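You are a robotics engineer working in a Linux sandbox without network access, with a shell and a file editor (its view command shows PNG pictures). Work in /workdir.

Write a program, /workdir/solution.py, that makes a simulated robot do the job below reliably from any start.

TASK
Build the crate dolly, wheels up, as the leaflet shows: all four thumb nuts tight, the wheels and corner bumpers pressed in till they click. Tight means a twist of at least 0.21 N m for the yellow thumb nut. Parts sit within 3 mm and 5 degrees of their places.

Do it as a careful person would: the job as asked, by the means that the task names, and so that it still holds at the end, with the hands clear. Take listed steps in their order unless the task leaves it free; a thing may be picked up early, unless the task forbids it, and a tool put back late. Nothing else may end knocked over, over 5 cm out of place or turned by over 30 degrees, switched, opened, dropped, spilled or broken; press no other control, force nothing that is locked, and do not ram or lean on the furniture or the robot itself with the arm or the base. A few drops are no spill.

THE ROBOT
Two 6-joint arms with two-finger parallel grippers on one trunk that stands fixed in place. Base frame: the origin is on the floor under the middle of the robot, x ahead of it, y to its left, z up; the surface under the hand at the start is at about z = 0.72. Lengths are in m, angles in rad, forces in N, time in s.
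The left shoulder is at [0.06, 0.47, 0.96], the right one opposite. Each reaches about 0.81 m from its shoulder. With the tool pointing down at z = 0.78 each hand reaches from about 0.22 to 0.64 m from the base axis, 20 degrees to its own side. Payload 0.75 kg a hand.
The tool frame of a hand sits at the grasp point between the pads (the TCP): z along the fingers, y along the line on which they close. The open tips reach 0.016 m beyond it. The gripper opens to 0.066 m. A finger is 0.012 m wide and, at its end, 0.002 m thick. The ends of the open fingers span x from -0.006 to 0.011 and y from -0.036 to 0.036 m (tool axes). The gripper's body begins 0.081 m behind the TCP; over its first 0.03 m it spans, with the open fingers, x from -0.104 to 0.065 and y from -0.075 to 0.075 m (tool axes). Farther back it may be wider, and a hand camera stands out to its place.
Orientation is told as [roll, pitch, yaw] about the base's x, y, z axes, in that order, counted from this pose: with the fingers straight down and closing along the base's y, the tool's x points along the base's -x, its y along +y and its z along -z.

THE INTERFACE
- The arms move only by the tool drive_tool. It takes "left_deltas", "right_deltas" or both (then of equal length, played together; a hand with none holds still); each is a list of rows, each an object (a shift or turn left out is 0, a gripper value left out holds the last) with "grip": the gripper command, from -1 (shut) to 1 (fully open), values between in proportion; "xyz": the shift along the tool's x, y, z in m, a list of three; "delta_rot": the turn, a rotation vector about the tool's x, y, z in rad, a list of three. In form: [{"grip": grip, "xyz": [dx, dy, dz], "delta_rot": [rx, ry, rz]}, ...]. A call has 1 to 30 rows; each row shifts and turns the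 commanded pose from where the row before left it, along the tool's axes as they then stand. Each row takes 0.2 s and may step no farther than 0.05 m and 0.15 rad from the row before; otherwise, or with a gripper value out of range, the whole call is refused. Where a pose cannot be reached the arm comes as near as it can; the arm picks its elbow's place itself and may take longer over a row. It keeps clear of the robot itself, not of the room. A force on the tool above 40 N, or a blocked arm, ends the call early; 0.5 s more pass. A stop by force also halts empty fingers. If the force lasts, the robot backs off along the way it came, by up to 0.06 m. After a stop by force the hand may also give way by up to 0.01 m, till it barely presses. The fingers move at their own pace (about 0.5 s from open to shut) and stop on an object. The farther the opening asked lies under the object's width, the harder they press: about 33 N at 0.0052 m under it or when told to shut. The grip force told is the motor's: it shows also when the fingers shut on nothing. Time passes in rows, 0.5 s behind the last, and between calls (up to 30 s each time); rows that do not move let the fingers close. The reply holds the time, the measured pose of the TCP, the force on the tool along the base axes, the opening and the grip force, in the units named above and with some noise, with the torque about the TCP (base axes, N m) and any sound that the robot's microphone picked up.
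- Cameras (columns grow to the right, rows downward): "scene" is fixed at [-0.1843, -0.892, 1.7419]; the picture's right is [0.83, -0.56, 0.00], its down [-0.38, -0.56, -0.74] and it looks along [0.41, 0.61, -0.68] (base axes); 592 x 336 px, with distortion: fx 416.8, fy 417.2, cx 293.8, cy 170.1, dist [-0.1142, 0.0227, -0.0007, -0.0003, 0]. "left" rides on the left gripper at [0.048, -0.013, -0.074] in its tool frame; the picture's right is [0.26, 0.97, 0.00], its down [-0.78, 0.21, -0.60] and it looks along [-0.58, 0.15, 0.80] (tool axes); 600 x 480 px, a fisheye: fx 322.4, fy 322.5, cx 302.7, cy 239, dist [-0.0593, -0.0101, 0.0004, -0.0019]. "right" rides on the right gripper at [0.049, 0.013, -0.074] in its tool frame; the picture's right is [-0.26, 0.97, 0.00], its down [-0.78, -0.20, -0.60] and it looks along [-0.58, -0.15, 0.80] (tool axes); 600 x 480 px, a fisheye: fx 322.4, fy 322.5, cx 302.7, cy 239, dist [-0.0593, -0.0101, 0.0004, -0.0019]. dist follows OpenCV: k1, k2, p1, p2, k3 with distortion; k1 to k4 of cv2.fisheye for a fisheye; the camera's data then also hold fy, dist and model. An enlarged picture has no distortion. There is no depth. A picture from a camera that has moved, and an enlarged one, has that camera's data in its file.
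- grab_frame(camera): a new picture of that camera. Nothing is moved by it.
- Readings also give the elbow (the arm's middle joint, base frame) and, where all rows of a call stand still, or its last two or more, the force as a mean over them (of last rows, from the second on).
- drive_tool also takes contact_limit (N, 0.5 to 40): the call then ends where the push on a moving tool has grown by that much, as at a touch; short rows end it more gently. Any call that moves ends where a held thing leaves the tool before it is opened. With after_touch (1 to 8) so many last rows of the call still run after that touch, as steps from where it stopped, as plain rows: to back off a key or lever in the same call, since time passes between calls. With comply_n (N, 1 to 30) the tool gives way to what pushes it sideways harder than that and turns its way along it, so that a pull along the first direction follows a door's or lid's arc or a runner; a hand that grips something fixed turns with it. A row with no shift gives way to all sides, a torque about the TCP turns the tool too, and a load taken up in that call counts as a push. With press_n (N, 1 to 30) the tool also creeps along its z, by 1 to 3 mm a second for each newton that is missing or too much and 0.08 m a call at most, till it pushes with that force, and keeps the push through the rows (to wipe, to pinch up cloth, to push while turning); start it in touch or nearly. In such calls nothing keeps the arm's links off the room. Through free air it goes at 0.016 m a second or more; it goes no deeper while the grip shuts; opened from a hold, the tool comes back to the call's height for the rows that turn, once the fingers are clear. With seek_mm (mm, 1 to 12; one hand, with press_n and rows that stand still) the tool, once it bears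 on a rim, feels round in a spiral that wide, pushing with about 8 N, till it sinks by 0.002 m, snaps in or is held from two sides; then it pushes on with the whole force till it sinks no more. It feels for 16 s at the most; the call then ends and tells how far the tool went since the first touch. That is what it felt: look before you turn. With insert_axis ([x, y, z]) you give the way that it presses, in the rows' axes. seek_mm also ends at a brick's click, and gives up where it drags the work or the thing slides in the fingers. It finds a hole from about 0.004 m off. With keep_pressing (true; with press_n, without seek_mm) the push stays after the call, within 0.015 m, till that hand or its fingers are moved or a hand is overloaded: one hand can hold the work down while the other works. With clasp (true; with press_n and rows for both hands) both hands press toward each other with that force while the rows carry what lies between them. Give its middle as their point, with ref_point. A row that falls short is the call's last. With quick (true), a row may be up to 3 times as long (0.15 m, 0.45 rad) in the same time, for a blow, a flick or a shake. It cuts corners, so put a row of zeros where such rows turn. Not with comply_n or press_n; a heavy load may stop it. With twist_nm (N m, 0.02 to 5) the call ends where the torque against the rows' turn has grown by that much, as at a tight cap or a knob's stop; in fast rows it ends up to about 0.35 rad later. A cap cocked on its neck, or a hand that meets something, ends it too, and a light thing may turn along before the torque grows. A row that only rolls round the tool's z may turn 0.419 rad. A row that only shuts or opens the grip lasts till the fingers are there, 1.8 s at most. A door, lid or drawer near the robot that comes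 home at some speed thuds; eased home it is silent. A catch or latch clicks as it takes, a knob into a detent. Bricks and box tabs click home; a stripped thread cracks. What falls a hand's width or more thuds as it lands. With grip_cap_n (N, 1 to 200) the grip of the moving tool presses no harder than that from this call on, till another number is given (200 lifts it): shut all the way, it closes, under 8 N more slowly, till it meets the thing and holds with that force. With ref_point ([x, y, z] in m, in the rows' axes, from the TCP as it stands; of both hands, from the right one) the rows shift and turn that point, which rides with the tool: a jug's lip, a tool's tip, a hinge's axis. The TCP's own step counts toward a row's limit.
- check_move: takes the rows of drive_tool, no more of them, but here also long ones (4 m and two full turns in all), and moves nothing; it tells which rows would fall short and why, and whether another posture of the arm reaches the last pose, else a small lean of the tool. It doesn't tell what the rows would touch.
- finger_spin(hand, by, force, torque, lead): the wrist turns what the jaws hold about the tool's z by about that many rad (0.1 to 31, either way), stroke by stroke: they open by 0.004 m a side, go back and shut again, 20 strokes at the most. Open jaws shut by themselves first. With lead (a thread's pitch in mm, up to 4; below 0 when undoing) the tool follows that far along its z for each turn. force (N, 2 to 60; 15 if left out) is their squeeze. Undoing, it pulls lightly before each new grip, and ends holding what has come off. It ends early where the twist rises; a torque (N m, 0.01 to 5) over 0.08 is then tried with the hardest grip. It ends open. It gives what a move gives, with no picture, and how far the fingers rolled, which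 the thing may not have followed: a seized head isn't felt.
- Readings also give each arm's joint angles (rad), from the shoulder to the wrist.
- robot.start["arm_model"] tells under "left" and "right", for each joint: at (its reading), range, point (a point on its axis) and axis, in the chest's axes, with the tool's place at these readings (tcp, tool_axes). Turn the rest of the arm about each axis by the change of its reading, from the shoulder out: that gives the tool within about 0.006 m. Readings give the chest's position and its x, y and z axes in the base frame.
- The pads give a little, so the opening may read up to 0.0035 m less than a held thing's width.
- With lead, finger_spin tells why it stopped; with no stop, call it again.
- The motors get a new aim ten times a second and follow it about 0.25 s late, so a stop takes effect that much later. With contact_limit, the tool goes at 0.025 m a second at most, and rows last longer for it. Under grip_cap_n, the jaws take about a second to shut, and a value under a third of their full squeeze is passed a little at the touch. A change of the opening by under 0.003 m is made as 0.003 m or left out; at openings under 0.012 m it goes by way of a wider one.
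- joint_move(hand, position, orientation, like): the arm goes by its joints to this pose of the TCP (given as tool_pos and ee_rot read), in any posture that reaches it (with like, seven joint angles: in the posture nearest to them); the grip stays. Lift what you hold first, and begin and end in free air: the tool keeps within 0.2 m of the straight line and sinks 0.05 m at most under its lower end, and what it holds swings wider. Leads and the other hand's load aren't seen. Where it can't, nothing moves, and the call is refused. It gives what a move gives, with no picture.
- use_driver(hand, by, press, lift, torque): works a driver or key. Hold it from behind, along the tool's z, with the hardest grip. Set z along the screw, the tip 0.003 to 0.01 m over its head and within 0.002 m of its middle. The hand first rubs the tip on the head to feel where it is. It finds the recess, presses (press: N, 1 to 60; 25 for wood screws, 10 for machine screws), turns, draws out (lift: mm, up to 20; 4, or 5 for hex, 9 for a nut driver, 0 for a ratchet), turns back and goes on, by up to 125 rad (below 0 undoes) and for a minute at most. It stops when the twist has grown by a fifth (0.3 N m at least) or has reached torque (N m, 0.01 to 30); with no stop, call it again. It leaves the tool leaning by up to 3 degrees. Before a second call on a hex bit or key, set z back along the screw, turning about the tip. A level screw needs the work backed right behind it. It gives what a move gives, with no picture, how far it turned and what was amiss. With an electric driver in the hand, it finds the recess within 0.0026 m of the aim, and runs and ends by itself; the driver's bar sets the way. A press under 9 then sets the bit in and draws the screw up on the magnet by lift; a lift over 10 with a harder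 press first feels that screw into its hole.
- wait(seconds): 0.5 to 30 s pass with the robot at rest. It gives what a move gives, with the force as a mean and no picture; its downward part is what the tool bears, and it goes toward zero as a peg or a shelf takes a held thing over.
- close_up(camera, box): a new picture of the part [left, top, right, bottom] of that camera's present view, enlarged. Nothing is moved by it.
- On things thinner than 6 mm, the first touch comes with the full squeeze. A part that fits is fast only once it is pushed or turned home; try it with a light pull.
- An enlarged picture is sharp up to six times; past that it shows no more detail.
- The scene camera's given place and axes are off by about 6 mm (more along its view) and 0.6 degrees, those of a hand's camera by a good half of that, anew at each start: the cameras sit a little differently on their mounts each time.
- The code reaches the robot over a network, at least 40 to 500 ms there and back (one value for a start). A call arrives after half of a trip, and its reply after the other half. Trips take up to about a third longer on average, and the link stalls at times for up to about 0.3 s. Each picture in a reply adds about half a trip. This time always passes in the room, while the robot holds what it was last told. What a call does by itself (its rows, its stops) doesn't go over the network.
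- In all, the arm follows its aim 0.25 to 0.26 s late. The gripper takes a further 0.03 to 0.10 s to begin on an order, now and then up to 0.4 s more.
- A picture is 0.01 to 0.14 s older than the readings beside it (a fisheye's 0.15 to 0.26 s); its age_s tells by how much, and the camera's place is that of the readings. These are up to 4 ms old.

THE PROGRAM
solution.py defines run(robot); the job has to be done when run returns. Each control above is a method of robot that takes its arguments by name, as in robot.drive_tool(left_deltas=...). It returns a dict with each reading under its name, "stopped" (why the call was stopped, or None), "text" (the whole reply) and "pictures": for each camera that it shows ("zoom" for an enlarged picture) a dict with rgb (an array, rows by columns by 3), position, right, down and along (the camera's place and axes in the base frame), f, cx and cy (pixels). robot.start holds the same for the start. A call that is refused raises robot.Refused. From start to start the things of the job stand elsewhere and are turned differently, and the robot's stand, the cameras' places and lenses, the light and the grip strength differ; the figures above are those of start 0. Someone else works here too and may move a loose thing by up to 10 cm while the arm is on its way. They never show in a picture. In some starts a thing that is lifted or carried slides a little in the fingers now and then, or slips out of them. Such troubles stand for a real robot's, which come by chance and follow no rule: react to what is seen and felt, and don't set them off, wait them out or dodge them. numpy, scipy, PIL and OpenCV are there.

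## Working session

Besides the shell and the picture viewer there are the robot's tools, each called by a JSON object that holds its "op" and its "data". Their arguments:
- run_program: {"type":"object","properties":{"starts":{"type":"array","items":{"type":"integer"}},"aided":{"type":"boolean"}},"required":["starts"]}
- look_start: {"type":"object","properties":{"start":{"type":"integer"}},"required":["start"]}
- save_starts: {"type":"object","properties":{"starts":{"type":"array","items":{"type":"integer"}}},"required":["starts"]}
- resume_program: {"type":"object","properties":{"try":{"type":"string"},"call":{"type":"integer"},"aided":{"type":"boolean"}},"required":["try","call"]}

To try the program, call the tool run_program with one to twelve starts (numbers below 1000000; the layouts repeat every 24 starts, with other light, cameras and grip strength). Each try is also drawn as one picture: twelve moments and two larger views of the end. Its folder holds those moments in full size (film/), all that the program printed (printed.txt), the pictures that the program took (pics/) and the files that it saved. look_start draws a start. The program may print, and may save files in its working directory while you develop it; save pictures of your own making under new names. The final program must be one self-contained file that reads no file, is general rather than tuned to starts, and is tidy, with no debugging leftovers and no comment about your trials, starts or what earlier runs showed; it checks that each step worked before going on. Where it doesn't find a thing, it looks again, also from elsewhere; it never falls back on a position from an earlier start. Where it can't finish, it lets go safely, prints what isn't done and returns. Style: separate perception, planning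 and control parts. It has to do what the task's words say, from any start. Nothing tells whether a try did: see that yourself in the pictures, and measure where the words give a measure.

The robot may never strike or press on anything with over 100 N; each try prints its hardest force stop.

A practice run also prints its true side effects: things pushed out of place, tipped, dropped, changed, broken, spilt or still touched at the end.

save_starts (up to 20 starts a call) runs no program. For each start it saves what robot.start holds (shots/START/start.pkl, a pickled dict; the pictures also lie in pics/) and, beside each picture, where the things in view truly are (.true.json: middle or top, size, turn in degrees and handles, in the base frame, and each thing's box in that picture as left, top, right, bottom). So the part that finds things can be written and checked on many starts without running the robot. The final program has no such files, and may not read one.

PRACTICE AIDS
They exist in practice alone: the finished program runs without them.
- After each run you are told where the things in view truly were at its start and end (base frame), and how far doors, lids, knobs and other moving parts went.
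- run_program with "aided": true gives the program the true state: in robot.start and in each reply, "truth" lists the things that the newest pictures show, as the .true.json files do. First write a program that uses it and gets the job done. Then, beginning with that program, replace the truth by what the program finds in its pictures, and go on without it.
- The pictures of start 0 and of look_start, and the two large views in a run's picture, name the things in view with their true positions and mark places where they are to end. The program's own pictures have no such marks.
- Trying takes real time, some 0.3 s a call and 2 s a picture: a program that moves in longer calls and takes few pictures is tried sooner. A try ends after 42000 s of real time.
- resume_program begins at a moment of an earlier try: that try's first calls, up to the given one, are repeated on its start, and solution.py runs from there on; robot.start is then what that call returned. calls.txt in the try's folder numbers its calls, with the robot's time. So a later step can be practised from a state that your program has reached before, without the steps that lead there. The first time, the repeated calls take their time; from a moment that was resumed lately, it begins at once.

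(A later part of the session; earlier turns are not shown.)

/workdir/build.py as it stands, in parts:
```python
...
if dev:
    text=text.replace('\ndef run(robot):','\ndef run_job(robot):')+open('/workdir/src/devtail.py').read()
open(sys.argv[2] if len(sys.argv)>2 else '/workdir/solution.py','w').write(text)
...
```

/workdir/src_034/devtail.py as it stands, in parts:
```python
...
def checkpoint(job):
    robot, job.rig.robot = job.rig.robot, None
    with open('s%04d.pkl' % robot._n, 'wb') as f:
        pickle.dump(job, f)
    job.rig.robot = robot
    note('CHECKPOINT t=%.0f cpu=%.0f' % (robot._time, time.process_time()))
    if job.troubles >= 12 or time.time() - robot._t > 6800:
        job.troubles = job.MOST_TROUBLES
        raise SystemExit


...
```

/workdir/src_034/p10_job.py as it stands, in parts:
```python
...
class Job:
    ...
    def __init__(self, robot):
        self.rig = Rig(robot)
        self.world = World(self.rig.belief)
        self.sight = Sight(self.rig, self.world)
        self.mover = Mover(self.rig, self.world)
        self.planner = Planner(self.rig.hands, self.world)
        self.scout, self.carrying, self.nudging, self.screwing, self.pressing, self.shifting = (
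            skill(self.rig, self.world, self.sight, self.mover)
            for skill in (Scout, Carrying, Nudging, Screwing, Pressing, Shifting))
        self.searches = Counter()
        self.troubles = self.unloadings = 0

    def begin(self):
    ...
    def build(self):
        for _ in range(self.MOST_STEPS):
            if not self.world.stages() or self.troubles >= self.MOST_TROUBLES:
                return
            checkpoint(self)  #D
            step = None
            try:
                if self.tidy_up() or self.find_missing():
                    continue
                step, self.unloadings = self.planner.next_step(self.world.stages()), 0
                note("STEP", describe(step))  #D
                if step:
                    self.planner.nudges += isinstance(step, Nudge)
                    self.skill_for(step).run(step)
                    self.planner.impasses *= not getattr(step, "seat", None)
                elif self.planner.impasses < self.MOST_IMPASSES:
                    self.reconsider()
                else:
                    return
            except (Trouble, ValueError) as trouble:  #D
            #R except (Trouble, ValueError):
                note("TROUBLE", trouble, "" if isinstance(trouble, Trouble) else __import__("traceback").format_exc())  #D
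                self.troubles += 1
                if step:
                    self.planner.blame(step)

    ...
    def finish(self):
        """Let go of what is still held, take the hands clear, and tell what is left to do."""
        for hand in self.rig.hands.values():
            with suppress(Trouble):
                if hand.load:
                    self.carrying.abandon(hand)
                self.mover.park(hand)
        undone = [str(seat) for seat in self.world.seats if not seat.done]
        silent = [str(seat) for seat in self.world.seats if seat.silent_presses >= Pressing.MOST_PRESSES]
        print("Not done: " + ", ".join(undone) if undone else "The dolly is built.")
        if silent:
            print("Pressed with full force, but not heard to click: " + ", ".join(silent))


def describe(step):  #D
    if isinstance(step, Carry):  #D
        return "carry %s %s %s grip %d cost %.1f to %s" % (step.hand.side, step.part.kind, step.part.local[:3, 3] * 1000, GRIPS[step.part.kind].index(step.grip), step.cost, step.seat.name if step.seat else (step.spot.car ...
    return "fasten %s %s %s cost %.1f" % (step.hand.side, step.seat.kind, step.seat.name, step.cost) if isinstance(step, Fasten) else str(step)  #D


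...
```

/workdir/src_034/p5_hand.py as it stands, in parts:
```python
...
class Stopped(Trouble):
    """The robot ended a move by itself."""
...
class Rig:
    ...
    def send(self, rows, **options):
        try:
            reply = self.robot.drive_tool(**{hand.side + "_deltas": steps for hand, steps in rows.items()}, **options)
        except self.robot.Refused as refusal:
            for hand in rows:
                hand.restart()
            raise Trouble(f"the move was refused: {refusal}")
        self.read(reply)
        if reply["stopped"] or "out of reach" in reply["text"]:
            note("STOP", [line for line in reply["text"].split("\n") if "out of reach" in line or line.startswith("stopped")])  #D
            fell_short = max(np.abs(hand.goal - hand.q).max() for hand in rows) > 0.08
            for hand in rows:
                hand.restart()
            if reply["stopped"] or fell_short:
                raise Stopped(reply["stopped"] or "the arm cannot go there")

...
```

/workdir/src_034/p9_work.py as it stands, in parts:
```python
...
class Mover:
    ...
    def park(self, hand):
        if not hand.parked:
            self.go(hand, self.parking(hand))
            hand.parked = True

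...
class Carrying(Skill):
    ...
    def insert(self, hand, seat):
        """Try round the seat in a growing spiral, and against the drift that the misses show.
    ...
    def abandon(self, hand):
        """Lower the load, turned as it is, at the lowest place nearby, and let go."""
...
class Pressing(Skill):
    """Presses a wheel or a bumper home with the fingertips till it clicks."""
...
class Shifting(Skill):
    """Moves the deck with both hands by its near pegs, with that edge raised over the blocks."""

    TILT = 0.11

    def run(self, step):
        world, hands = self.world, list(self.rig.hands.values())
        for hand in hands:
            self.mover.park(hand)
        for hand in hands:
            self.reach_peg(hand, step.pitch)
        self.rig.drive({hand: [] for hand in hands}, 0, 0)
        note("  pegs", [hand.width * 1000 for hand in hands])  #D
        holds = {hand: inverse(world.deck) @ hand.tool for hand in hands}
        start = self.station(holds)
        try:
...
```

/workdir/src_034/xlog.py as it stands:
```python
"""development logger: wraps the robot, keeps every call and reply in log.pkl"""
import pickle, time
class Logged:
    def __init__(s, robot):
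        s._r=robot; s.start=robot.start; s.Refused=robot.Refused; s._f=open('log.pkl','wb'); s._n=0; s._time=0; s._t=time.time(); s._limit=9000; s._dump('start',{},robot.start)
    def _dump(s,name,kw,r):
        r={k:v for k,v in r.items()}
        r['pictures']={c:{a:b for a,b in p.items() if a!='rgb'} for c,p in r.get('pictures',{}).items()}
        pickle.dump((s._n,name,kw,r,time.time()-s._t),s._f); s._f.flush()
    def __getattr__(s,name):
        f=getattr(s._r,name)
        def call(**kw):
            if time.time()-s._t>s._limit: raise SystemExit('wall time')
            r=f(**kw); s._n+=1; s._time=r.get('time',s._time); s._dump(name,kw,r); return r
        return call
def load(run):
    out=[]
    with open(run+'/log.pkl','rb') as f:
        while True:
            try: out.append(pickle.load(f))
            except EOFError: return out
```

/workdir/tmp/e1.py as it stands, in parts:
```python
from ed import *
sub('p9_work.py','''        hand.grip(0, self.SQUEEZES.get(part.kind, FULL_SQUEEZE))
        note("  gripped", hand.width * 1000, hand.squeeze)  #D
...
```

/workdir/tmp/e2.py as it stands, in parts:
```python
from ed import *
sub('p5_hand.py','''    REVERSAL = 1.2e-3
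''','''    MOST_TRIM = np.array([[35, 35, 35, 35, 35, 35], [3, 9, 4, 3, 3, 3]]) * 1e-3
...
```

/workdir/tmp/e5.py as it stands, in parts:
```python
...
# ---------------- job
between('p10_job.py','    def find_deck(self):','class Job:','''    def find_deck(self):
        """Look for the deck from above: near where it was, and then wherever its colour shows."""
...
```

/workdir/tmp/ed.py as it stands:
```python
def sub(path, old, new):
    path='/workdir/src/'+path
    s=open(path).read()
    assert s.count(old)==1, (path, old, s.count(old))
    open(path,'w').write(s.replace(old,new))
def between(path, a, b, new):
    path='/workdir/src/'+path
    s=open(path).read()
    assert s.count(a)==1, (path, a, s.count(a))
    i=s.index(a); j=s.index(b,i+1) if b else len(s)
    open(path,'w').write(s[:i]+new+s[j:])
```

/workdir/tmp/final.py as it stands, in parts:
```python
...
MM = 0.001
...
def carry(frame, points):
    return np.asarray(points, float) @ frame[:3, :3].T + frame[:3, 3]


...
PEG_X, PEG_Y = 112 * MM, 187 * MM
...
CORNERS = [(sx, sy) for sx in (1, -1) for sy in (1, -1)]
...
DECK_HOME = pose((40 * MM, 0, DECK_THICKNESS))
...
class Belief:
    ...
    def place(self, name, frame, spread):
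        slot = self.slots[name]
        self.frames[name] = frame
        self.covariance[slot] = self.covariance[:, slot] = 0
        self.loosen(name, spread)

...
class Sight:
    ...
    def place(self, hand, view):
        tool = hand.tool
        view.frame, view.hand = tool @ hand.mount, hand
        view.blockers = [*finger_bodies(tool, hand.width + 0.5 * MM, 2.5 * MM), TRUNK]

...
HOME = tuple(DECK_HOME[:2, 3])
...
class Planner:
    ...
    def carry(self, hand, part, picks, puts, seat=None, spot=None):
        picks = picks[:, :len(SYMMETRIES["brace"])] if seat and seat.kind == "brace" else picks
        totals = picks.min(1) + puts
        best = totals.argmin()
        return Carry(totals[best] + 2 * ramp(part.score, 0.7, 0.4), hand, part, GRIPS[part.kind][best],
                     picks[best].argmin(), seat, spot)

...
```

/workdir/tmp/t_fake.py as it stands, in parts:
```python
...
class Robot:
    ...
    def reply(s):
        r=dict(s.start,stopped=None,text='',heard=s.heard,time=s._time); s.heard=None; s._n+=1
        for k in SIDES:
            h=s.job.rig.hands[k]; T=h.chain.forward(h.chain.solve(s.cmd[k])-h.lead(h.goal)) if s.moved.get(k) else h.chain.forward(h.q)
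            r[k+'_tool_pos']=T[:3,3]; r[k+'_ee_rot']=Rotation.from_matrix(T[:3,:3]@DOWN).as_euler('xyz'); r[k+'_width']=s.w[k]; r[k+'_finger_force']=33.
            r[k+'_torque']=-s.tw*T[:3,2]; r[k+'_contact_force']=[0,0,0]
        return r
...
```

View /workdir/tmp/a.png

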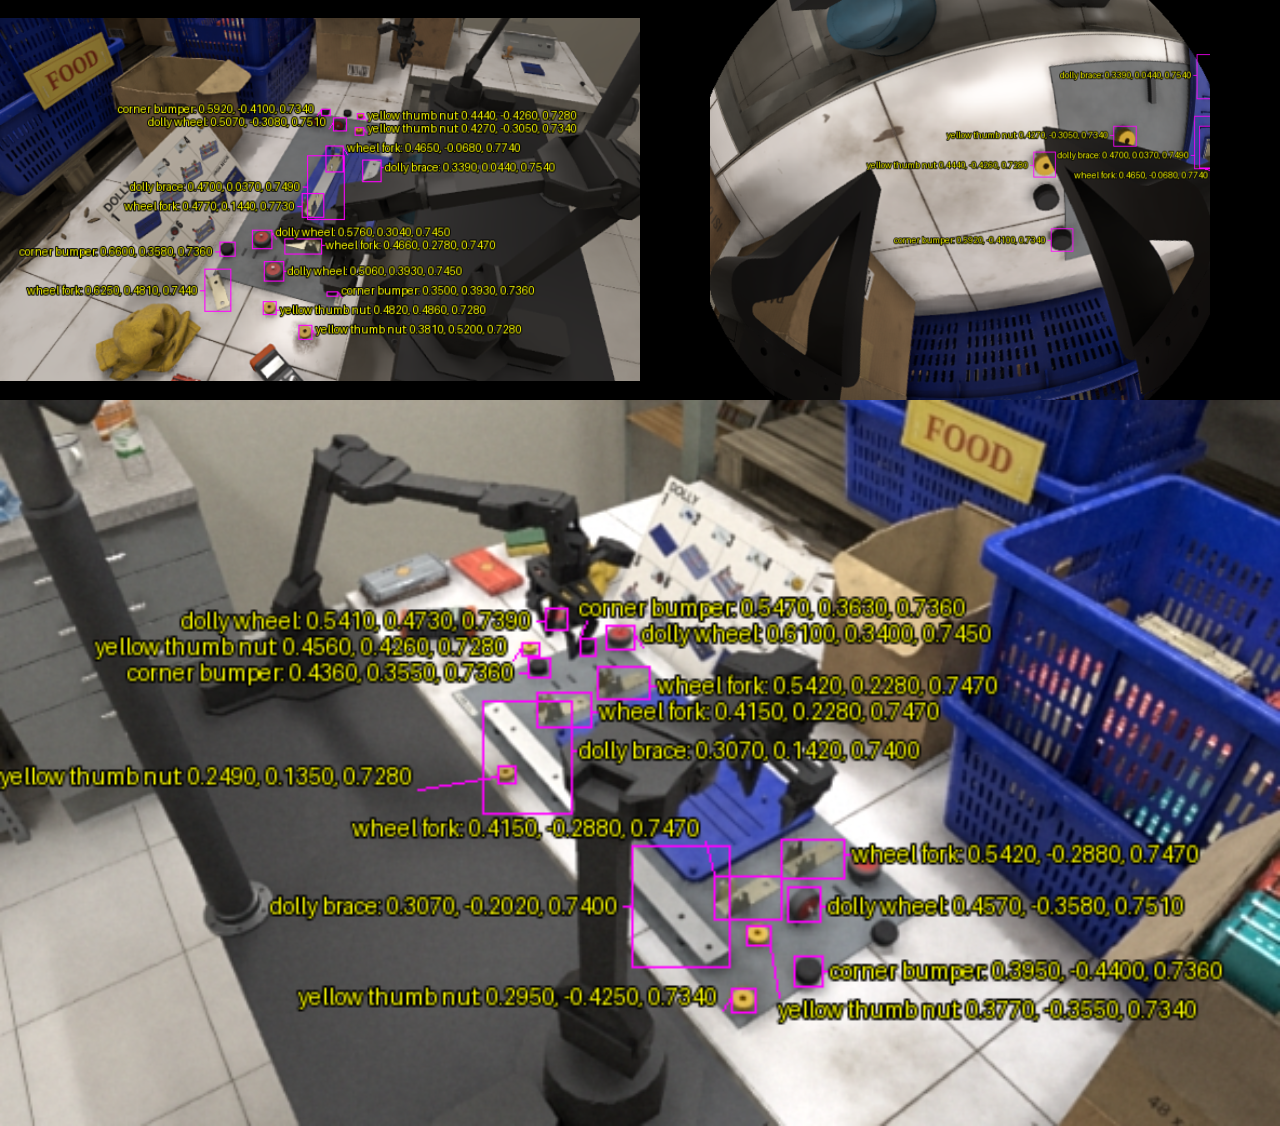

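```bash
cd /workdir/tmp; python3 - <<'EOF'
from ed import *
sub('p9_work.py','''    TILT = 0.11

    def run(self, step):
        world, hands = self.world, list(self.rig.hands.values())
''','''    TILT, ASKEW = 0.11, 2.2 * MM

    def run(self, step):
        """The move that takes the deck home is made anew if it leaves a corner out of place."""
        pegs = np.array([(sx * PEG_X, sy * PEG_Y, 0) for sx, sy in CORNERS])
        for _ in range(3):
            self.shift(step)
            misses = carry(self.world.deck, pegs) - carry(self.world.mat @ DECK_HOME, pegs)
            if step.station != HOME or np.linalg.norm(misses[:, :2], axis=1).max() < self.ASKEW:
                return

    def shift(self, step):
        world, hands = self.world, list(self.rig.hands.values())
''')
EOF
cd ..; python3 build.py final tmp/final.py; grep -n -i "trial\|run 0\|start [0-9]\|debug\|TODO\|note(\|pickle\|open(\|truth\|layout" tmp/final.py; sed -n 1,420p tmp/final.py
```

```text
3278 lines
774:    def score(trials, blur):
775:        shifts = (flow @ trials.T.astype(np.float32)).transpose(0, 2, 1)
776:        return outline.scores(shifts, blur) - 0.004 * (trials * trials).sum(1)
778:    def distinct(trials, scores, apart, count):
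779:        scaled, chosen = trials @ modes * gains, []
783:        return trials[chosen]
786:    trials = np.vstack([np.zeros(6), 1.2 * random.standard_normal((600 * len(blurs), 6))])
788:        trials = distinct(trials, score(trials, blur), blur, 12)
790:            steps = random.standard_normal((len(trials), 32, 6)) * np.minimum(size * blur / gains, 0.6)
792:            near = trials[:, None] + steps @ modes.T
793:            best = score(near.reshape(-1, 6), blur).reshape(len(trials), -1).argmax(1)
794:            trials = near[np.arange(len(trials)), best]
795:    return list(distinct(trials, score(trials, 2), 3, keep) @ spread.T)
1242:        hand.note(view.frame @ inverse(hand.given_mount))
1452:        shifts, trials = LOOKS[kind].shifts, []
1460:                trials.append((scores.max(), shifted(frame, shifts[scores.argmax()])))
1461:        frames = [frame for _, frame in sorted(trials, key=lambda trial: -trial[0])[:3]]
2343:        self.note(read_pose(reply, self.side))
2350:    def note(self, reading):
"""Builds the crate dolly in the leaflet's order: braces, forks, thumb nuts, wheels, bumpers.

Perception fits the outlines of the mat, the deck and the parts to the hand cameras' pictures, which also
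corrects the arms' readings. Planning chooses each step anew from what is known, and has the deck moved
nearer where a seat is out of reach. Control carries a step out and checks it by sight, feel or sound.
Poses are 4 x 4 matrices; lengths are in metres and angles in radians unless told otherwise.
"""
import math
from collections import Counter, namedtuple
from contextlib import contextmanager, suppress
from functools import cache

import cv2
import numpy as np
from scipy.spatial import ConvexHull
from scipy.spatial.transform import Rotation

MM = 0.001
DEG = math.pi / 180
EX, EY, EZ = np.eye(3)


# ======================================================================
# Rigid motions
# ======================================================================

def unit(v):
    v = np.asarray(v, float)
    return v / np.maximum(np.linalg.norm(v, axis=-1, keepdims=True), 1e-12)


def distance(a, b):
    return float(np.linalg.norm(np.subtract(a, b)))


def turn(vector):
    return cv2.Rodrigues(np.array(vector, float))[0]


def turn_vector(matrix):
    return Rotation.from_matrix(matrix[:3, :3]).as_rotvec()


def pose(position=(0, 0, 0), axes=None):
    out = np.eye(4)
    out[:3, 3] = position
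    if axes is not None:
        out[:3, :3] = axes
    return out


def inverse(frame):
    return pose(-frame[:3, :3].T @ frame[:3, 3], frame[:3, :3].T)


def carry(frame, points):
    return np.asarray(points, float) @ frame[:3, :3].T + frame[:3, 3]


def shifted(frame, shift):
    return pose(frame[:3, 3] + shift, frame[:3, :3])


def twisted(frame, twist, pivot=None):
    """The frame turned by twist[3:] about the pivot, then shifted by twist[:3]."""
    pivot = frame[:3, 3] if pivot is None else pivot
    spin = turn(twist[3:])
    return pose(pivot + spin @ (frame[:3, 3] - pivot) + twist[:3], spin @ frame[:3, :3])


def twist_between(start, end):
    return np.r_[end[:3, 3] - start[:3, 3], turn_vector(end[:3, :3] @ start[:3, :3].T)]


def blend(start, end, share):
    return twisted(start, share * twist_between(start, end))


def line(start, end, step, turn_step=0.1):
    """Poses from behind the start up to the end."""
    twist = twist_between(start, end)
    count = math.ceil(max(np.linalg.norm(twist[:3]) / step, np.linalg.norm(twist[3:]) / turn_step, 1e-6))
    return [twisted(start, twist * (k + 1) / count) for k in range(count)]


def angle_between(a, b):
    return math.atan2(np.linalg.norm(np.cross(a, b)), np.dot(a, b))


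def turn_onto(a, b):
    """The least rotation that takes direction a to direction b."""
    return turn(unit(np.cross(a, b)) * angle_between(a, b))


def wrapped(angle, period=2 * math.pi):
    return (angle + period / 2) % period - period / 2


def ramp(value, low, high):
    return np.clip((value - low) / (high - low), 0, 1)


# ======================================================================
# Shapes: edges to match in pictures, and convex solids
# ======================================================================

COLOURS = (None, "blue", "light", "dark", "brass", "yellow", "red")
MARK = 2


class Solid:
    """A convex body, as the planes that bound it."""

    def __init__(self, corners):
        corners = np.asarray(corners, float).reshape(-1, 3)
        self.corners, planes = corners, ConvexHull(corners).equations
        self.planes = planes[np.unique(planes.round(4), axis=0, return_index=True)[1]]
        self.centre = (corners.min(0) + corners.max(0)) / 2
        self.radius = np.linalg.norm(corners - self.centre, axis=1).max()

    def hides(self, eye, points, margin):
        """Which points lie behind the body, grown by the margin, as seen from the eye."""
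        rays = points - eye
        along = np.clip(rays @ (self.centre - eye) / (rays * rays).sum(1), 0, 1)
        miss = eye + along[:, None] * rays - self.centre
        hidden = (miss * miss).sum(1) < (self.radius + max(margin, 0)) ** 2
        if hidden.any():
            height = self.planes[:, :3] @ eye + self.planes[:, 3] - margin
            slope = rays[hidden] @ self.planes[:, :3].T
            cross = -height / np.where(np.abs(slope) < 1e-12, 1e-12, slope)
            enter = np.where(slope <= -1e-12, cross, 0).max(1)
            leave = np.where(slope > -1e-12, cross, 1).min(1)
            hidden[hidden] = enter < np.minimum(leave, 1)
        return hidden

    def distance(self, points):
        return (points @ self.planes[:, :3].T + self.planes[:, 3]).max(1)


class Shape:
    """Points on the edges of a thing, each with its direction and the two faces that meet there.

    Edges take the step, the colour and the weight that are set when they are added.
    """

    def __init__(self, colour=None, step=1.0 * MM, weight=1.0):
        self.colour, self.step, self.weight = colour, step, weight
        self.edges = np.zeros((0, 18))
        self.solids = []

    def counts(self, lengths):
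        return np.maximum(1, np.round(lengths / self.step)).astype(int)

    def add_edges(self, start, end, face_a, face_b, sharp, outward=None):
        outward = unit(np.add(face_a, face_b)) if outward is None else outward
        start, end, face_a, face_b, outward = (
            np.reshape(v, (-1, 3)) for v in np.broadcast_arrays(start, end, face_a, face_b, outward))
        counts = self.counts(np.linalg.norm(end - start, axis=1))
        index = np.repeat(np.arange(len(counts)), counts)
        share = np.concatenate([(np.arange(n) + 0.5) / n for n in counts])[:, None]
        points = start[index] + share * (end - start)[index]
        traits = np.tile([sharp, COLOURS.index(self.colour), self.weight], (len(index), 1))
        rows = np.c_[points, unit(end - start)[index], face_a[index], face_b[index], outward[index], traits]
        self.edges = np.vstack([self.edges, rows])

    def loft(self, rings, sharp_rings, sharp_sides=False, solid=True):
        """A body through closed rings that run anticlockwise about the way from first to last."""
        rings = np.asarray(rings, float)
        following = np.roll(rings, -1, axis=1)
        faces = unit(np.cross(following[:-1] + following[1:] - rings[:-1] - rings[1:],
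                              rings[1:] - rings[:-1]))
        cap = unit(np.cross(rings[0], following[0]).sum(0))
        bands = [-cap, *faces, cap]
        for k, ring in enumerate(rings):
            self.add_edges(ring, following[k], bands[k], bands[k + 1], k in sharp_rings)
        self.add_edges(rings[:-1], rings[1:], np.roll(faces, 1, axis=1), faces, sharp_sides)
        if solid:
            self.solids.append(Solid(rings[:, ::max(1, rings.shape[1] // 16)]))

    def lathe(self, profile, sharp_rings, frame=np.eye(4), solid=True):
        """A round body about z, from (radius, height) pairs."""
        self.loft([carry(frame, circle(r, z)) for r, z in profile], sharp_rings, solid=solid)

    def prism(self, outline, low, high, frame=np.eye(4), solid=True):
        rings = [carry(frame, [(x, y, z) for x, y in outline]) for z in (low, high)]
        self.loft(rings, (0, 1), sharp_sides=True, solid=solid)

    def box(self, low, high):
        outline = [low[:2], (high[0], low[1]), high[:2], (low[0], high[1])]
        self.prism(outline, low[2], high[2])

    def mark(self, radius, frame):
        """A circle on a face: the rim of a hole or the border of a colour."""
        ring = carry(frame, circle(radius, 0))
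        self.add_edges(ring, np.roll(ring, -1, axis=0), frame[:3, 2], frame[:3, 2], MARK,
                       unit(ring - frame[:3, 3]))

    def outline(self, eye):
        """The edge points that face the eye: place, direction, outward side, colour within, weight."""
        sight = eye - self.edges[:, :3]
        a = (sight * self.edges[:, 6:9]).sum(1) > 0
        b = (sight * self.edges[:, 9:12]).sum(1) > 0
        shown = (a != b) | (a & (self.edges[:, 15] > 0))
        edges = self.edges[shown]
        colours = edges[:, 16] * ((a != b)[shown] | (edges[:, 15] == MARK))
        return edges[:, :3], edges[:, 3:6], edges[:, 12:15], colours.astype(int), edges[:, 17]


def circle(radius, height, count=48):
    angles = np.arange(count) * 2 * math.pi / count
    return np.c_[radius * np.cos(angles), radius * np.sin(angles), np.full(count, height)]


def rounded_rectangle(half_x, half_y, radius, height):
    ring = []
    for k, (sx, sy) in enumerate(((1, 1), (-1, 1), (-1, -1), (1, -1))):
        for angle in (k + np.linspace(0, 1, 8)) * math.pi / 2:
            ring.append((sx * (half_x - radius) + radius * math.cos(angle),
                         sy * (half_y - radius) + radius * math.sin(angle), height))
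    return np.array(ring)


class Body:
    """A shape at a pose; the margin grows it where it hides other things."""

    def __init__(self, shape, frame, margin=-0.3 * MM, weight=1.0):
        self.shape, self.frame, self.margin, self.weight = shape, frame, margin, weight

    def hides(self, eye, points):
        back = inverse(self.frame)
        eye, points = carry(back, eye), carry(back, points)
        hidden = np.zeros(len(points), bool)
        for solid in self.shape.solids:
            hidden |= solid.hides(eye, points, self.margin)
        return hidden

    def distance(self, points):
        local = carry(inverse(self.frame), points)
        return np.min([solid.distance(local) for solid in self.shape.solids], axis=0)


# ======================================================================
# Kinematics of one arm
# ======================================================================

DOWN = np.diag([-1.0, 1.0, -1.0])


def about_y(angle):
    c, s = math.cos(angle), math.sin(angle)
    return np.array([[c, 0, s], [0, 1, 0], [-s, 0, c]])


def about_z(angle):
    c, s = math.cos(angle), math.sin(angle)
    return np.array([[c, -s, 0], [s, c, 0], [0, 0, 1]])


class Chain:
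    """Waist, shoulder, elbow and a three-joint wrist."""

    UPPER, FORE, HAND, CRANK = 0.3059, 0.3000, 0.1997, 0.1974
    LOW = np.array([-3.0, -1.75, 0.25, -3.0, 0.2, -3.0])
    HIGH = np.array([3.0, 1.22, 3.0, 3.0, 2.17, 3.0])

    def __init__(self, shoulder):
        self.shoulder = np.array(shoulder, float)

    def links(self, q):
        """The tool's pose, and a point on each joint's axis with that axis."""
        waist = about_z(q[0])
        fore = waist @ about_y(q[1] + q[2])
        rolled = fore @ about_z(q[3])
        tool = rolled @ about_y(q[4]) @ about_z(q[5])
        elbow = self.shoulder + self.UPPER * (waist @ about_y(q[1] + self.CRANK))[:, 2]
        wrist = elbow + self.FORE * fore[:, 2]
        points = np.array([self.shoulder, self.shoulder, elbow, wrist, wrist, wrist])
        axes = np.array([EZ, waist[:, 1], waist[:, 1], fore[:, 2], rolled[:, 1], tool[:, 2]])
        return pose(wrist + self.HAND * tool[:, 2], tool), points, axes

    def forward(self, q):
        return self.links(q)[0]

    def jacobian(self, q):
        tool, points, axes = self.links(q)
        return np.vstack([np.cross(axes, tool[:3, 3] - points).T, axes.T])

    def loads(self, q):
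        """Each joint's load from the weight of the arm, as a share of what it bears held out level."""
        tool, points, axes = self.links(q)
        hand = points[3] + 0.1 * tool[:3, 2]
        moments = np.zeros((6, 3))
        moments[1:5] = hand - points[1:5]
        moments[1:3] += 0.8 * ((points[2] + points[3]) / 2 - points[1:3])
        moments[1] += 0.8 * 0.7 * (points[2] - points[1])
        return (np.cross(moments, -EZ) * axes).sum(1) / (1, 1.24, 0.52, 0.1, 0.1, 1)

    def wrist(self, tools):
        return tools[..., :3, 3] - self.HAND * tools[..., :3, 2] - self.shoulder

    def stretch(self, tools):
        """How far the wrist is from the shoulder."""
        return np.linalg.norm(self.wrist(tools), axis=-1)

    def solve(self, tools):
        """The joint angles for a pose or an array of poses, elbow up; out of reach, those of the straight arm."""
        x, y, z = np.moveaxis(self.wrist(tools), -1, 0)
        bend = (x * x + y * y + z * z - self.UPPER ** 2 - self.FORE ** 2) / (2 * self.UPPER * self.FORE)
        bend = np.arccos(np.clip(bend, -1, 1))
        lift = np.arctan2(np.hypot(x, y), z) - np.arctan2(
            self.FORE * np.sin(bend), self.UPPER + self.FORE * np.cos(bend))
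        waist = np.arctan2(y, x)
        c, s, cw, sw = np.cos(lift + bend), np.sin(lift + bend), np.cos(waist), np.sin(waist)
        fore = np.stack([cw * c, sw * c, -s, -sw, cw, 0 * c, cw * s, sw * s, c], -1)
        rest = fore.reshape(*np.shape(x), 3, 3) @ tools[..., :3, :3]
        return np.stack([waist, lift - self.CRANK, bend + self.CRANK,
                         np.arctan2(rest[..., 1, 2], rest[..., 0, 2]),
                         np.arccos(np.clip(rest[..., 2, 2], -1, 1)),
                         np.arctan2(rest[..., 2, 1], -rest[..., 2, 0])], -1)

    def allows(self, q, margin=0.0):
        return np.all((q > self.LOW + margin) & (q < self.HIGH - margin), axis=-1)


# ======================================================================
# The kit and the hand: shapes and sizes
# ======================================================================

TABLE_TOP = 0.720
MAT_THICKNESS, DECK_THICKNESS, SLAB = 6 * MM, 16 * MM, 10 * MM
MAT_TOP = TABLE_TOP + MAT_THICKNESS
ROW, STUD, PIN = 66 * MM, 72 * MM, 135 * MM
PEG_X, PEG_Y = 112 * MM, 187 * MM
DECK_HALF = np.array([125, 200]) * MM
STUD_HEIGHT, PEG_HEIGHT = 26 * MM, 12.8 * MM
BRACE_HALF = np.array([19.9, 155]) * MM
BRACE_THICKNESS, PLATE_THICKNESS = 8 * MM, 3 * MM
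WHEEL_RADIUS, AXLE_REACH, AXLE_HEIGHT = 25 * MM, 19 * MM, 33.5 * MM
NUT_HEIGHT, BUMPER_HEIGHT = 16 * MM, 21 * MM
TIP = 15.7 * MM
TIP_MIDDLE = 5 * MM
PADS = np.array([TIP_MIDDLE, 0, 9 * MM])
FULL_WIDTH = 66 * MM
TRUNK_FRONT, TRUNK_TOP = 0.177, 0.842
CORNERS = [(sx, sy) for sx in (1, -1) for sy in (1, -1)]
Z_TO_X = np.array([[0.0, 0, 1], [1, 0, 0], [0, 1, 0]])


def millimetres(values):
    return np.array(values, float) * MM


def deck_shape():
    """Origin in the middle of the face that carries the studs; y along the rows."""
    shape = Shape("blue", step=1.5 * MM)
    shape.loft([rounded_rectangle(*(DECK_HALF - inset), 16 * MM - inset, z)
                for inset, z in ((0, -SLAB), (0, -0.8 * MM), (0.8 * MM, 0))], ())
    on_corner = (np.abs(shape.edges[:, :2]) > DECK_HALF - 16 * MM).all(1)
    shape.edges = shape.edges[on_corner | (shape.edges[:, 2] > -0.99 * SLAB)]
    for half in DECK_HALF - 16 * MM * np.eye(2):
        lips = Shape("blue", step=1.5 * MM)
        lips.box(np.r_[-half, -DECK_THICKNESS], np.r_[half, -SLAB])
        shape.edges = np.vstack([shape.edges, lips.edges[lips.edges[:, 2] < -1.01 * SLAB]])
        shape.solids += lips.solids
    shape.colour, shape.weight = None, 0.12
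    for x in (-28, 0, 28):
        shape.box(millimetres((x - 0.6, -180, 0)), millimetres((x + 0.6, 180, 4)))
    shape.step, shape.weight = 0.7 * MM, 2.0
    for sx, sy in CORNERS:
        for x, y, radius, height, chamfer in ((ROW, STUD, 3.8 * MM, STUD_HEIGHT, 0.7 * MM),
                                              (ROW, PIN, 3.75 * MM, 12.4 * MM, 1.05 * MM),
                                              (PEG_X, PEG_Y, 5.7 * MM, PEG_HEIGHT, 1.2 * MM)):
            shape.lathe([(radius, 0), (radius, height - chamfer), (radius - chamfer, height)],
                        (2,), pose((sx * x, sy * y, 0)))
    return shape


def fixtures_shape():
    """The blocks for the braces and the chocks for the wheels, from the middle of the mat's top."""
    shape = Shape("dark", weight=0.5)
    for middle, half, height in FIXTURES:
        shape.box(np.r_[middle - half, 0], np.r_[middle + half, height])
    return shape


def mat_shape():
    shape = fixtures_shape()
    shape.step, shape.weight = 2 * MM, 0.6
    shape.box(np.r_[-MAT_HALF, -MAT_THICKNESS], np.r_[MAT_HALF, 0])
    return shape


def brace_shape():
    """Origin in the middle of the underside; y along it."""
    shape = Shape()
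    shape.box(np.r_[-BRACE_HALF, 0], np.r_[BRACE_HALF, BRACE_THICKNESS])
    shape.edges[:, 17] += 1.5 * (np.abs(shape.edges[:, 1]) > 154.9 * MM)
    shape.colour, shape.weight = "dark", 3.0
    for y in (-PIN, -STUD, STUD, PIN):
        shape.mark(4.2 * MM, pose((0, y, BRACE_THICKNESS)))
    return shape


def fork_shape():
    """Origin under the hole between the cheeks; the tail points along -y."""
    shape = Shape()
    for y in (0, STUD - PIN):
        shape.mark(4.7 * MM, pose((0, y, PLATE_THICKNESS)))
    shape.colour = "brass"
    shape.box(millimetres((-16.3, -76.8, 0)), millimetres((16.3, 19.6, 3)))
    half = millimetres([(19.6, 3), (13.2, 30.5), (11.8, 42), (6.2, 42), (4.2, 39.5), (4.2, 30.5)])
    for x in millimetres((-16.3, 13.5)):
        shape.prism([*half, *(half[::-1] * (-1, 1))], 0, 2.8 * MM, pose((x, 0, 0), Z_TO_X), solid=False)
        for piece in (half[1:], half[1:] * (-1, 1), [*half[:2], *(half[:2] * (-1, 1))]):
            shape.solids.append(Solid([(x + t, y, z) for y, z in piece for t in (0, 2.8 * MM)]))
    return shape


def nut_shape():
    """Origin in the middle of the underside."""
```

```bash
cd /workdir; sed -i 's/\btrials\b/guesses/g; s/lambda trial: -trial\[0\]/lambda guess: -guess[0]/' src/p3_view.py src/p6_sight.py; grep -n "guess" src/p3_view.py src/p6_sight.py | cut -c1-150; sed -n '1,6p;990,1000p' runs/034_start140/calls.txt | cut -c1-400; grep -c -i "snap" runs/034_start140/calls.txt; ls runs/034_start140/pics | head -4; cat runs/034_start140/printed.txt | head
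```

```text
src/p3_view.py:255:    def score(guesses, blur):
src/p3_view.py:256:        shifts = (flow @ guesses.T.astype(np.float32)).transpose(0, 2, 1)
src/p3_view.py:257:        return outline.scores(shifts, blur) - 0.004 * (guesses * guesses).sum(1)
src/p3_view.py:259:    def distinct(guesses, scores, apart, count):
src/p3_view.py:260:        scaled, chosen = guesses @ modes * gains, []
src/p3_view.py:264:        return guesses[chosen]
src/p3_view.py:267:    guesses = np.vstack([np.zeros(6), 1.2 * random.standard_normal((600 * len(blurs), 6))])
src/p3_view.py:269:        guesses = distinct(guesses, score(guesses, blur), blur, 12)
src/p3_view.py:271:            steps = random.standard_normal((len(guesses), 32, 6)) * np.minimum(size * blur / gains, 0.6)
src/p3_view.py:273:            near = guesses[:, None] + steps @ modes.T
src/p3_view.py:274:            best = score(near.reshape(-1, 6), blur).reshape(len(guesses), -1).argmax(1)
src/p3_view.py:275:            guesses = near[np.arange(len(guesses)), best]
src/p3_view.py:276:    return list(distinct(guesses, score(guesses, 2), 3, keep) @ spread.T)
src/p6_sight.py:194:    def regain_deck(self, view, guess):
src/p6_sight.py:195:        """Fit the deck from a rough guess; if it does not show plainly there, the belief stays as it was."""
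src/p6_sight.py:197:        self.belief.place("deck", guess, spreads(14, 2.5, 0.02, 0.1))
src/p6_sight.py:355:        shifts, guesses = LOOKS[kind].shifts, []
src/p6_sight.py:363:                guesses.append((scores.max(), shifted(frame, shifts[scores.argmax()])))
src/p6_sight.py:364:        frames = [frame for _, frame in sorted(guesses, key=lambda guess: -guess[0])[:3]]
src/p6_sight.py:474:        """A first guess from the start's pictures; the braces are first looked for on the mat's blocks."""
1 1.1 s joint_move
2 1.8 s joint_move
3 6.2 s drive_tool
4 9.1 s drive_tool
5 9.1 s grab_frame
6 12.7 s drive_tool
990 1466.3 s drive_tool
991 1466.4 s grab_frame
992 1468.0 s drive_tool
993 1469.0 s drive_tool
994 1470.2 s drive_tool
995 1471.1 s drive_tool
996 1472.1 s drive_tool
997 1473.7 s drive_tool
998 1475.0 s drive_tool
999 1479.2 s drive_tool
1000 1482.8 s drive_tool
0
000_left.json
000_left.png
000_right.json
000_right.png
The dolly is built.
```

```bash
cd /workdir/tmp; cat t_fake.py | head -120; cat t_heard.py
```

```text
"""smoke test of the control code with an ideal arm and no pictures"""
import sys; sys.path.insert(0,'/workdir/src')
import t_plan, devlog
from t_plan import *
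from p10_job import *
import p10_job
class Refused(Exception): pass
class Robot:
    Refused=Refused
    def __init__(s,start):
        s.start=start; s.cmd={k:read_pose(start,k) for k in SIDES}; s.w={k:.066 for k in SIDES}; s._n=0; s._time=0; s.heard=None; s.spun={}; s.tw=0
    def reply(s):
        r=dict(s.start,stopped=None,text='',heard=s.heard,time=s._time); s.heard=None; s._n+=1
        for k in SIDES:
            h=s.job.rig.hands[k]; T=h.chain.forward(h.chain.solve(s.cmd[k])-h.lead(h.goal)) if s.moved.get(k) else h.chain.forward(h.q)
            r[k+'_tool_pos']=T[:3,3]; r[k+'_ee_rot']=Rotation.from_matrix(T[:3,:3]@DOWN).as_euler('xyz'); r[k+'_width']=s.w[k]; r[k+'_finger_force']=33.
            r[k+'_torque']=-s.tw*T[:3,2]; r[k+'_contact_force']=[0,0,0]
        return r
    def joint_move(s,hand,position,orientation,like):
        s.cmd[hand]=pose(position,Rotation.from_euler('xyz',orientation).as_matrix()@DOWN); s.moved={hand:1}; return s.reply()
    def drive_tool(s,quick=False,**kw):
        s.moved={}; st=s.step
        for k in SIDES:
            rows=kw.get(k+'_deltas')
            if not rows: continue
            assert 1<=len(rows)<=30; s.moved[k]=1
            for row in rows:
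                x,r=np.array(row.get('xyz',[0,0,0.])),np.array(row.get('delta_rot',[0,0,0.]))
                assert np.linalg.norm(x)<=.05 and np.linalg.norm(r)<=(.45 if quick else .15),row
                s.cmd[k]=s.cmd[k]@pose(x,turn(r))
                if isinstance(st,Fasten) and st.seat.kind=='nut' and s.w[k]<.03 and k==st.hand.side:
                    s.spun[st.seat]=s.spun.get(st.seat,0)+r[2]; s.tw=max(0,s.spun[st.seat]-37.7)*.75
                if 'grip' in row:
                    assert -1<=row['grip']<=1; s.w[k]=(row['grip']+1)/2*.066; s.tw=0
                    if row['grip']==-1: s.w[k]=st.grip.width-.001 if isinstance(st,Carry) else .011 if isinstance(st,Shift) or k!=st.hand.side else .0285 if st.seat.kind=='nut' else 0
        s._time+=.2*len(rows or kw.get('left_deltas'))+.8
        if sys._getframe(4).f_locals.get('force',0).__class__ is int and sys._getframe(4).f_locals.get('force',0)>20: s.heard='snap'
        return s.reply()
def go(lay):
    rig,w=setup(lay); R=Robot(rig.robot.start); job=Job(R); R.job=job; R.step=None
    job.rig.belief.frames.update(rig.belief.frames); job.world.parts=w.parts
    for n in('mat','deck'): job.rig.belief.loosen(n,spreads(1,1,.001,.001))
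    S=job.sight; S.look=S.look_at_deck=lambda hand:(setattr(R,'_n',R._n+1),setattr(R,'_time',R._time+.5)); S.locate=lambda v,p,w:(w==3 and job.world.put(p,job.world.carrier_frame(R.step.spot.carrier)@R.step.spot.local),True)[1]; S.locate_load=lambda *a:True
    def refit(view,part,spread,frame=None):
        if part.kind=='nut': frame=job.world.deck@shifted(part.seat.local,max(0,7.5-R.spun.get(part.seat,0)/6.283*1.25)*MM*EZ)
        return frame,.6
    S.refit=refit; job.find_missing=lambda:False
    old=job.skill_for
    def sf(step): R.step=step; return old(step)
    job.skill_for=sf; p10_job.checkpoint=lambda j:None
    devlog.S.f=open('fake.txt','w'); devlog.S.robot=R
    for h in job.rig.hands.values(): h.restart()
    job.build(); job.finish(); print(lay,'calls',R._n,'time %.0f'%R._time,'troubles',job.troubles)
for a in sys.argv[1:]: go(int(a))
import sys,glob; sys.path.insert(0,'/workdir/src')
from xlog import load
import numpy as np, collections
for d in sorted(glob.glob('/workdir/runs/%s_*'%sys.argv[1])):
    H=collections.defaultdict(list); F=(0,0)
    for n,name,kw,r,t in load(d):
        if r.get('heard'): H[str(r['heard'])[:40]].append(n)
        for s in('left','right'):
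            if s+'_contact_force' in r: F=max(F,(round(float(np.linalg.norm(r[s+'_contact_force']))),n))
    print(d[-8:],'maxF',F,{k:(len(v) if k=='snap' else v) for k,v in H.items()})
```

```bash
cd /workdir/tmp; python3 - <<'EOF'
from ed import *
sub('p10_job.py','''        self.searches = Counter()
        self.troubles = self.unloadings = 0
''','''        self.searches, self.troubles, self.unloadings = Counter(), [], 0
''')
sub('p10_job.py','self.troubles >= self.MOST_TROUBLES','len(self.troubles) >= self.MOST_TROUBLES')
sub('p10_job.py','''            except (Trouble, ValueError) as trouble:  #D
            #R except (Trouble, ValueError):
''','''            except (Trouble, ValueError) as trouble:
''')
sub('p10_job.py','''                self.troubles += 1
''','''                self.troubles.append(str(trouble))
''')
between('p10_job.py','''        """Let go of what is still held, take the hands clear''','''

def describe''','''        """Let go of what is still held, and take the hands clear."""
        for hand in self.rig.hands.values():
            with suppress(Trouble):
                if hand.load:
                    self.carrying.abandon(hand)
                self.mover.park(hand)

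    def report(self):
        undone = [str(seat) for seat in self.world.seats if not seat.done]
        print("Not done: " + ", ".join(undone) if undone else "The dolly is built.")
        for seat in self.world.seats:
            if seat.done and seat.kind == "nut":
                print(f"The {seat} was tightened with {max(seat.part.twists):.2f} N m.")
            if seat.silent_presses >= Pressing.MOST_PRESSES:
                print(f"The {seat} was pressed with full force, but not heard to click.")
        for trouble, count in Counter(self.troubles).items():
            print(f"Setback ({count} x): {trouble}.")
''')
sub('p10_job.py','''        job.finish()
''','''        job.finish()
        job.report()
''')
sub('p5_hand.py','''raise Stopped(reply["stopped"] or "the arm cannot go there")''','''raise Stopped((reply["stopped"] or "the arm cannot go there").split(";")[0])''')
sub('devtail.py','''    if job.troubles >= 12 or time.time() - robot._t > 6800:
        job.troubles = job.MOST_TROUBLES
''','''    if len(job.troubles) >= 12 or time.time() - robot._t > 6800:
''')
EOF
grep -n "troubles" ../src/dev*.py ../src/xlog.py t_*.py | cut -c1-170; grep -n "twists\|\.done" ../src/p*.py | cut -c1-150; sed -n '/^class World/,$p' ../src/p4b_world.py; python3 - <<'EOF'
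import sys,glob; sys.path.insert(0,'/workdir/src')
from xlog import load
import collections
C=collections.Counter()
for d in glob.glob('/workdir/runs/03[34]_*')+glob.glob('/workdir/runs/02[456]_*'):
    for n,name,kw,r,t in load(d):
        if r.get('stopped'): C[type(r['stopped']).__name__,r['stopped'][:110]]+=1
        if r.get('heard'): C[type(r['heard']).__name__,str(r['heard'])]+=1
for k,v in C.items(): print(v,k)
EOF
```

```text
../src/devtail.py:27:    if len(job.troubles) >= 12 or time.time() - robot._t > 6800:
t_fake.py:53:    job.build(); job.finish(); print(lay,'calls',R._n,'time %.0f'%R._time,'troubles',job.troubles)
../src/p10_job.py:187:        undone = [str(seat) for seat in self.world.seats if not seat.done]
../src/p10_job.py:190:            if seat.done and seat.kind == "nut":
../src/p10_job.py:191:                print(f"The {seat} was tightened with {max(seat.part.twists):.2f} N m.")
../src/p4b_world.py:18:        self.twists, self.tumbled, self.absences = [], False, 0
../src/p4b_world.py:36:        self.part, self.done, self.leeway, self.silent_presses = None, False, 0.0, 0
../src/p4b_world.py:119:        part.seat, seat.part, seat.done = seat, part, seat.kind in ("brace", "fork")
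../src/p4b_world.py:128:            part.seat.part, part.seat.done, part.seat = None, False, None
../src/p4b_world.py:138:        stages = [[seat for seat in self.seats if (seat.kind, seat.is_handle, seat.done) == (kind, last, False)]
../src/p9_work.py:220:        seat.done |= seat.kind in PRESS_OPENINGS and self.rig.heard_click()
../src/p9_work.py:418:            seat.part.twists = []
../src/p9_work.py:420:        seat.done = True
../src/p9_work.py:466:        twists, deck, turned = seat.part.twists, self.world.deck, 0.0
../src/p9_work.py:472:            twists.append(-hand.torque @ hand.tool[:3, 2])
../src/p9_work.py:473:            note("  turn %.2f lag %.0f twist %.2f" % (self.roll, (hand.goal - hand.q)[5] * 1000, twists[-1]), hand.force, hand.w
../src/p9_work.py:474:            if twists[-1] > self.SEATED and not self.steadied:
../src/p9_work.py:480:            if self.is_tight(twists, turned):
../src/p9_work.py:485:            step = self.SHORT_STEP if max(twists[-2:]) > self.SEATED else self.LONG_STEP
../src/p9_work.py:488:    def is_tight(self, twists, turned):
../src/p9_work.py:489:        """By the hardest twists felt, or by the deck's going round with the nut."""
../src/p9_work.py:490:        return (any(np.greater(twists, twist).sum() >= count for count, twist in self.TIGHT.items())
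../src/p9_work.py:491:                or turned > 0.06 and max(twists) > 0.39 - 0.7 * turned)
../src/p9_work.py:521:            seat.done = self.rig.heard_click() or clicked_before
../src/p9_work.py:523:        if not seat.done:
../src/p9_work.py:525:            seat.done = seat.silent_presses >= self.MOST_PRESSES
class World:
    def __init__(self, belief):
        self.belief = belief
        self.parts = []
        self.seats = make_seats()
        self.last_seen, self.dropped, self.absent = {}, set(), []
        self.deck_found = True

    @property
    def mat(self):
        return self.belief.frames["mat"]

    @property
    def deck(self):
        return self.belief.frames["deck"]

    def carrier_frame(self, carrier):
        if carrier in self.belief.frames:
            return self.belief.frames[carrier]
        return self.belief.true_tool(carrier, self.belief.angles[carrier])

    def frame(self, part):
        return self.carrier_frame(part.carrier) @ part.local

    def put(self, part, frame, carrier=None):
        part.carrier = carrier or ("deck" if self.over_deck(frame[:3, 3]) else "mat")
        part.local = inverse(self.carrier_frame(part.carrier)) @ frame

    def forget(self, part):
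        self.unseat(part)
        self.parts.remove(part)
        self.last_seen[part.kind] = self.frame(part)[:3, 3]

    def lose(self, part):
        """Forget a part that may have fallen."""
        self.forget(part)
        self.dropped.add(part.kind)

    def miss(self, part):
        """Forget a part that the hand did not find in its place."""
        self.forget(part)
        part.absences += 1
        self.absent.append(part)

    def is_at(self, part, kind, frame):
        middles = carry(frame, MIDDLES[kind]), carry(self.frame(part), MIDDLES[kind])
        return part.kind == kind and distance(*middles) < 15 * MM

    def seat(self, part, seat, rise=0.0):
        part.carrier, part.local = "deck", shifted(seat.local, rise * EZ)
        part.seat, seat.part, seat.done = seat, part, seat.kind in ("brace", "fork")
        if not self.wants(part.kind):
            self.parts = [other for other in self.parts if other.seat or other.kind != part.kind]

    def wants(self, kind):
        return any(seat.kind == kind and not seat.part for seat in self.seats)

    def unseat(self, part):
        if part.seat:
            part.seat.part, part.seat.done, part.seat = None, False, None

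    def missing(self, kind):
        return COUNTS[kind] - sum(part.kind == kind for part in self.parts)

    def loose(self, kind=None):
        return [part for part in self.parts if not (part.seat or part.held) and kind in (None, part.kind)]

    def stages(self):
        """The open seats in the leaflet's order; last come the near pegs, by which the deck is moved."""
        stages = [[seat for seat in self.seats if (seat.kind, seat.is_handle, seat.done) == (kind, last, False)]
                  for kind in KINDS for last in (False, True)]
        return [seats for seats in stages if seats]

    def over_deck(self, points):
        local = carry(inverse(self.deck), points)
        return (np.abs(local[..., :2]) < DECK_HALF).all(-1)

    def over_mat(self, points, margin=0.0):
        return (np.abs(carry(inverse(self.mat), points)[..., :2]) < MAT_HALF + margin).all(-1)

    def ground(self, points):
        """The height of the table, the mat or the deck under these points."""
        flat = np.asarray(points)[..., :2]
        deck, mat = (top[2, 3] - (flat - top[:2, 3]) @ top[:2, 2] / top[2, 2] for top in (self.deck, self.mat))
        level = np.concatenate([flat, mat[..., None]], -1)
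        return np.where(self.over_deck(level), deck, mat - MAT_THICKNESS * ~self.over_mat(level))

    def body(self, thing, margin=-0.3 * MM, weight=1.0):
        if thing in ("mat", "deck"):
            return Body(SHAPES[thing], self.belief.frames[thing], margin, weight)
        return Body(thing.shape, self.frame(thing), margin, weight)

    def bodies(self, margin=0.0, without=()):
        return [self.body(thing, margin) for thing in ("deck", *self.parts) if thing not in without]
448 ('str', 'snap')
50 ('str', 'stopped in row 3 (left hand): it sank and bears again, or is held from two sides; the commanded pose is now th')
67 ('str', 'stopped in row 3 (right hand): it sank and bears again, or is held from two sides; the commanded pose is now t')
2 ('str', 'stopped in row 7 (left hand): the held thing left the tool; the commanded pose is now the measured one')
2 ('str', 'stopped in row 10 (right hand): the held thing left the tool; the commanded pose is now the measured one')
1 ('str', 'stopped in row 2 (right hand): the force on the tool passed its limit at 40 N (the readings are from after the')
6 ('str', 'stopped in row 5 (right hand): the held thing left the tool; the commanded pose is now the measured one')
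2 ('str', 'pop')
3 ('str', 'stopped in row 5 (left hand): the held thing left the tool; the commanded pose is now the measured one')
2 ('str', 'stopped in row 10 (left hand): the held thing left the tool; the commanded pose is now the measured one')
2 ('str', 'stopped in row 7 (right hand): the held thing left the tool; the commanded pose is now the measured one')
1 ('str', 'stopped in row 8 (left hand): the held thing left the tool; the commanded pose is now the measured one')
1 ('str', 'stopped in row 8 (right hand): the held thing left the tool; the commanded pose is now the measured one')
1 ('str', 'stopped in row 9 (right hand): the held thing left the tool; the commanded pose is now the measured one')
1 ('str', 'stopped in row 2 (left hand): the force on the tool passed its limit at 40 N (the readings are from after the ')
1 ('str', 'stopped in row 15 (right hand): the held thing left the tool; the commanded pose is now the measured one')
1 ('str', 'stopped in row 23 (right hand): the force on the tool passed its limit at 40 N (the readings are from after th')
2 ('str', 'stopped in row 6 (right hand): the force on the tool passed its limit at 40 N (the readings are from after the')
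2 ('str', 'stopped in row 7 (right hand): the force on the tool passed its limit at 40 N (the readings are from after the')
1 ('str', 'stopped in row 7 (right hand): the arm was blocked (hand on something outside); the commanded pose is now the ')
1 ('str', 'stopped in row 8 (right hand): the arm was blocked; the commanded pose is now the measured one')
1 ('str', 'stopped in row 12 (right hand): the force on the tool passed its limit at 57 N (the readings are from after th')
1 ('str', 'stopped in row 4 (right hand): the force on the tool passed its limit at 49 N (the readings are from after the')
1 ('str', 'stopped in row 12 (right hand): the arm was blocked (hand on something outside); the commanded pose is now the')
1 ('str', 'stopped in row 7 (right hand): the force on the tool passed its limit at 53 N (the readings are from after the')
1 ('str', 'stopped in row 13 (right hand): the force on the tool passed its limit at 54 N (the readings are from after th')
1 ('str', 'stopped in row 11 (left hand): the held thing left the tool; the commanded pose is now the measured one')
```

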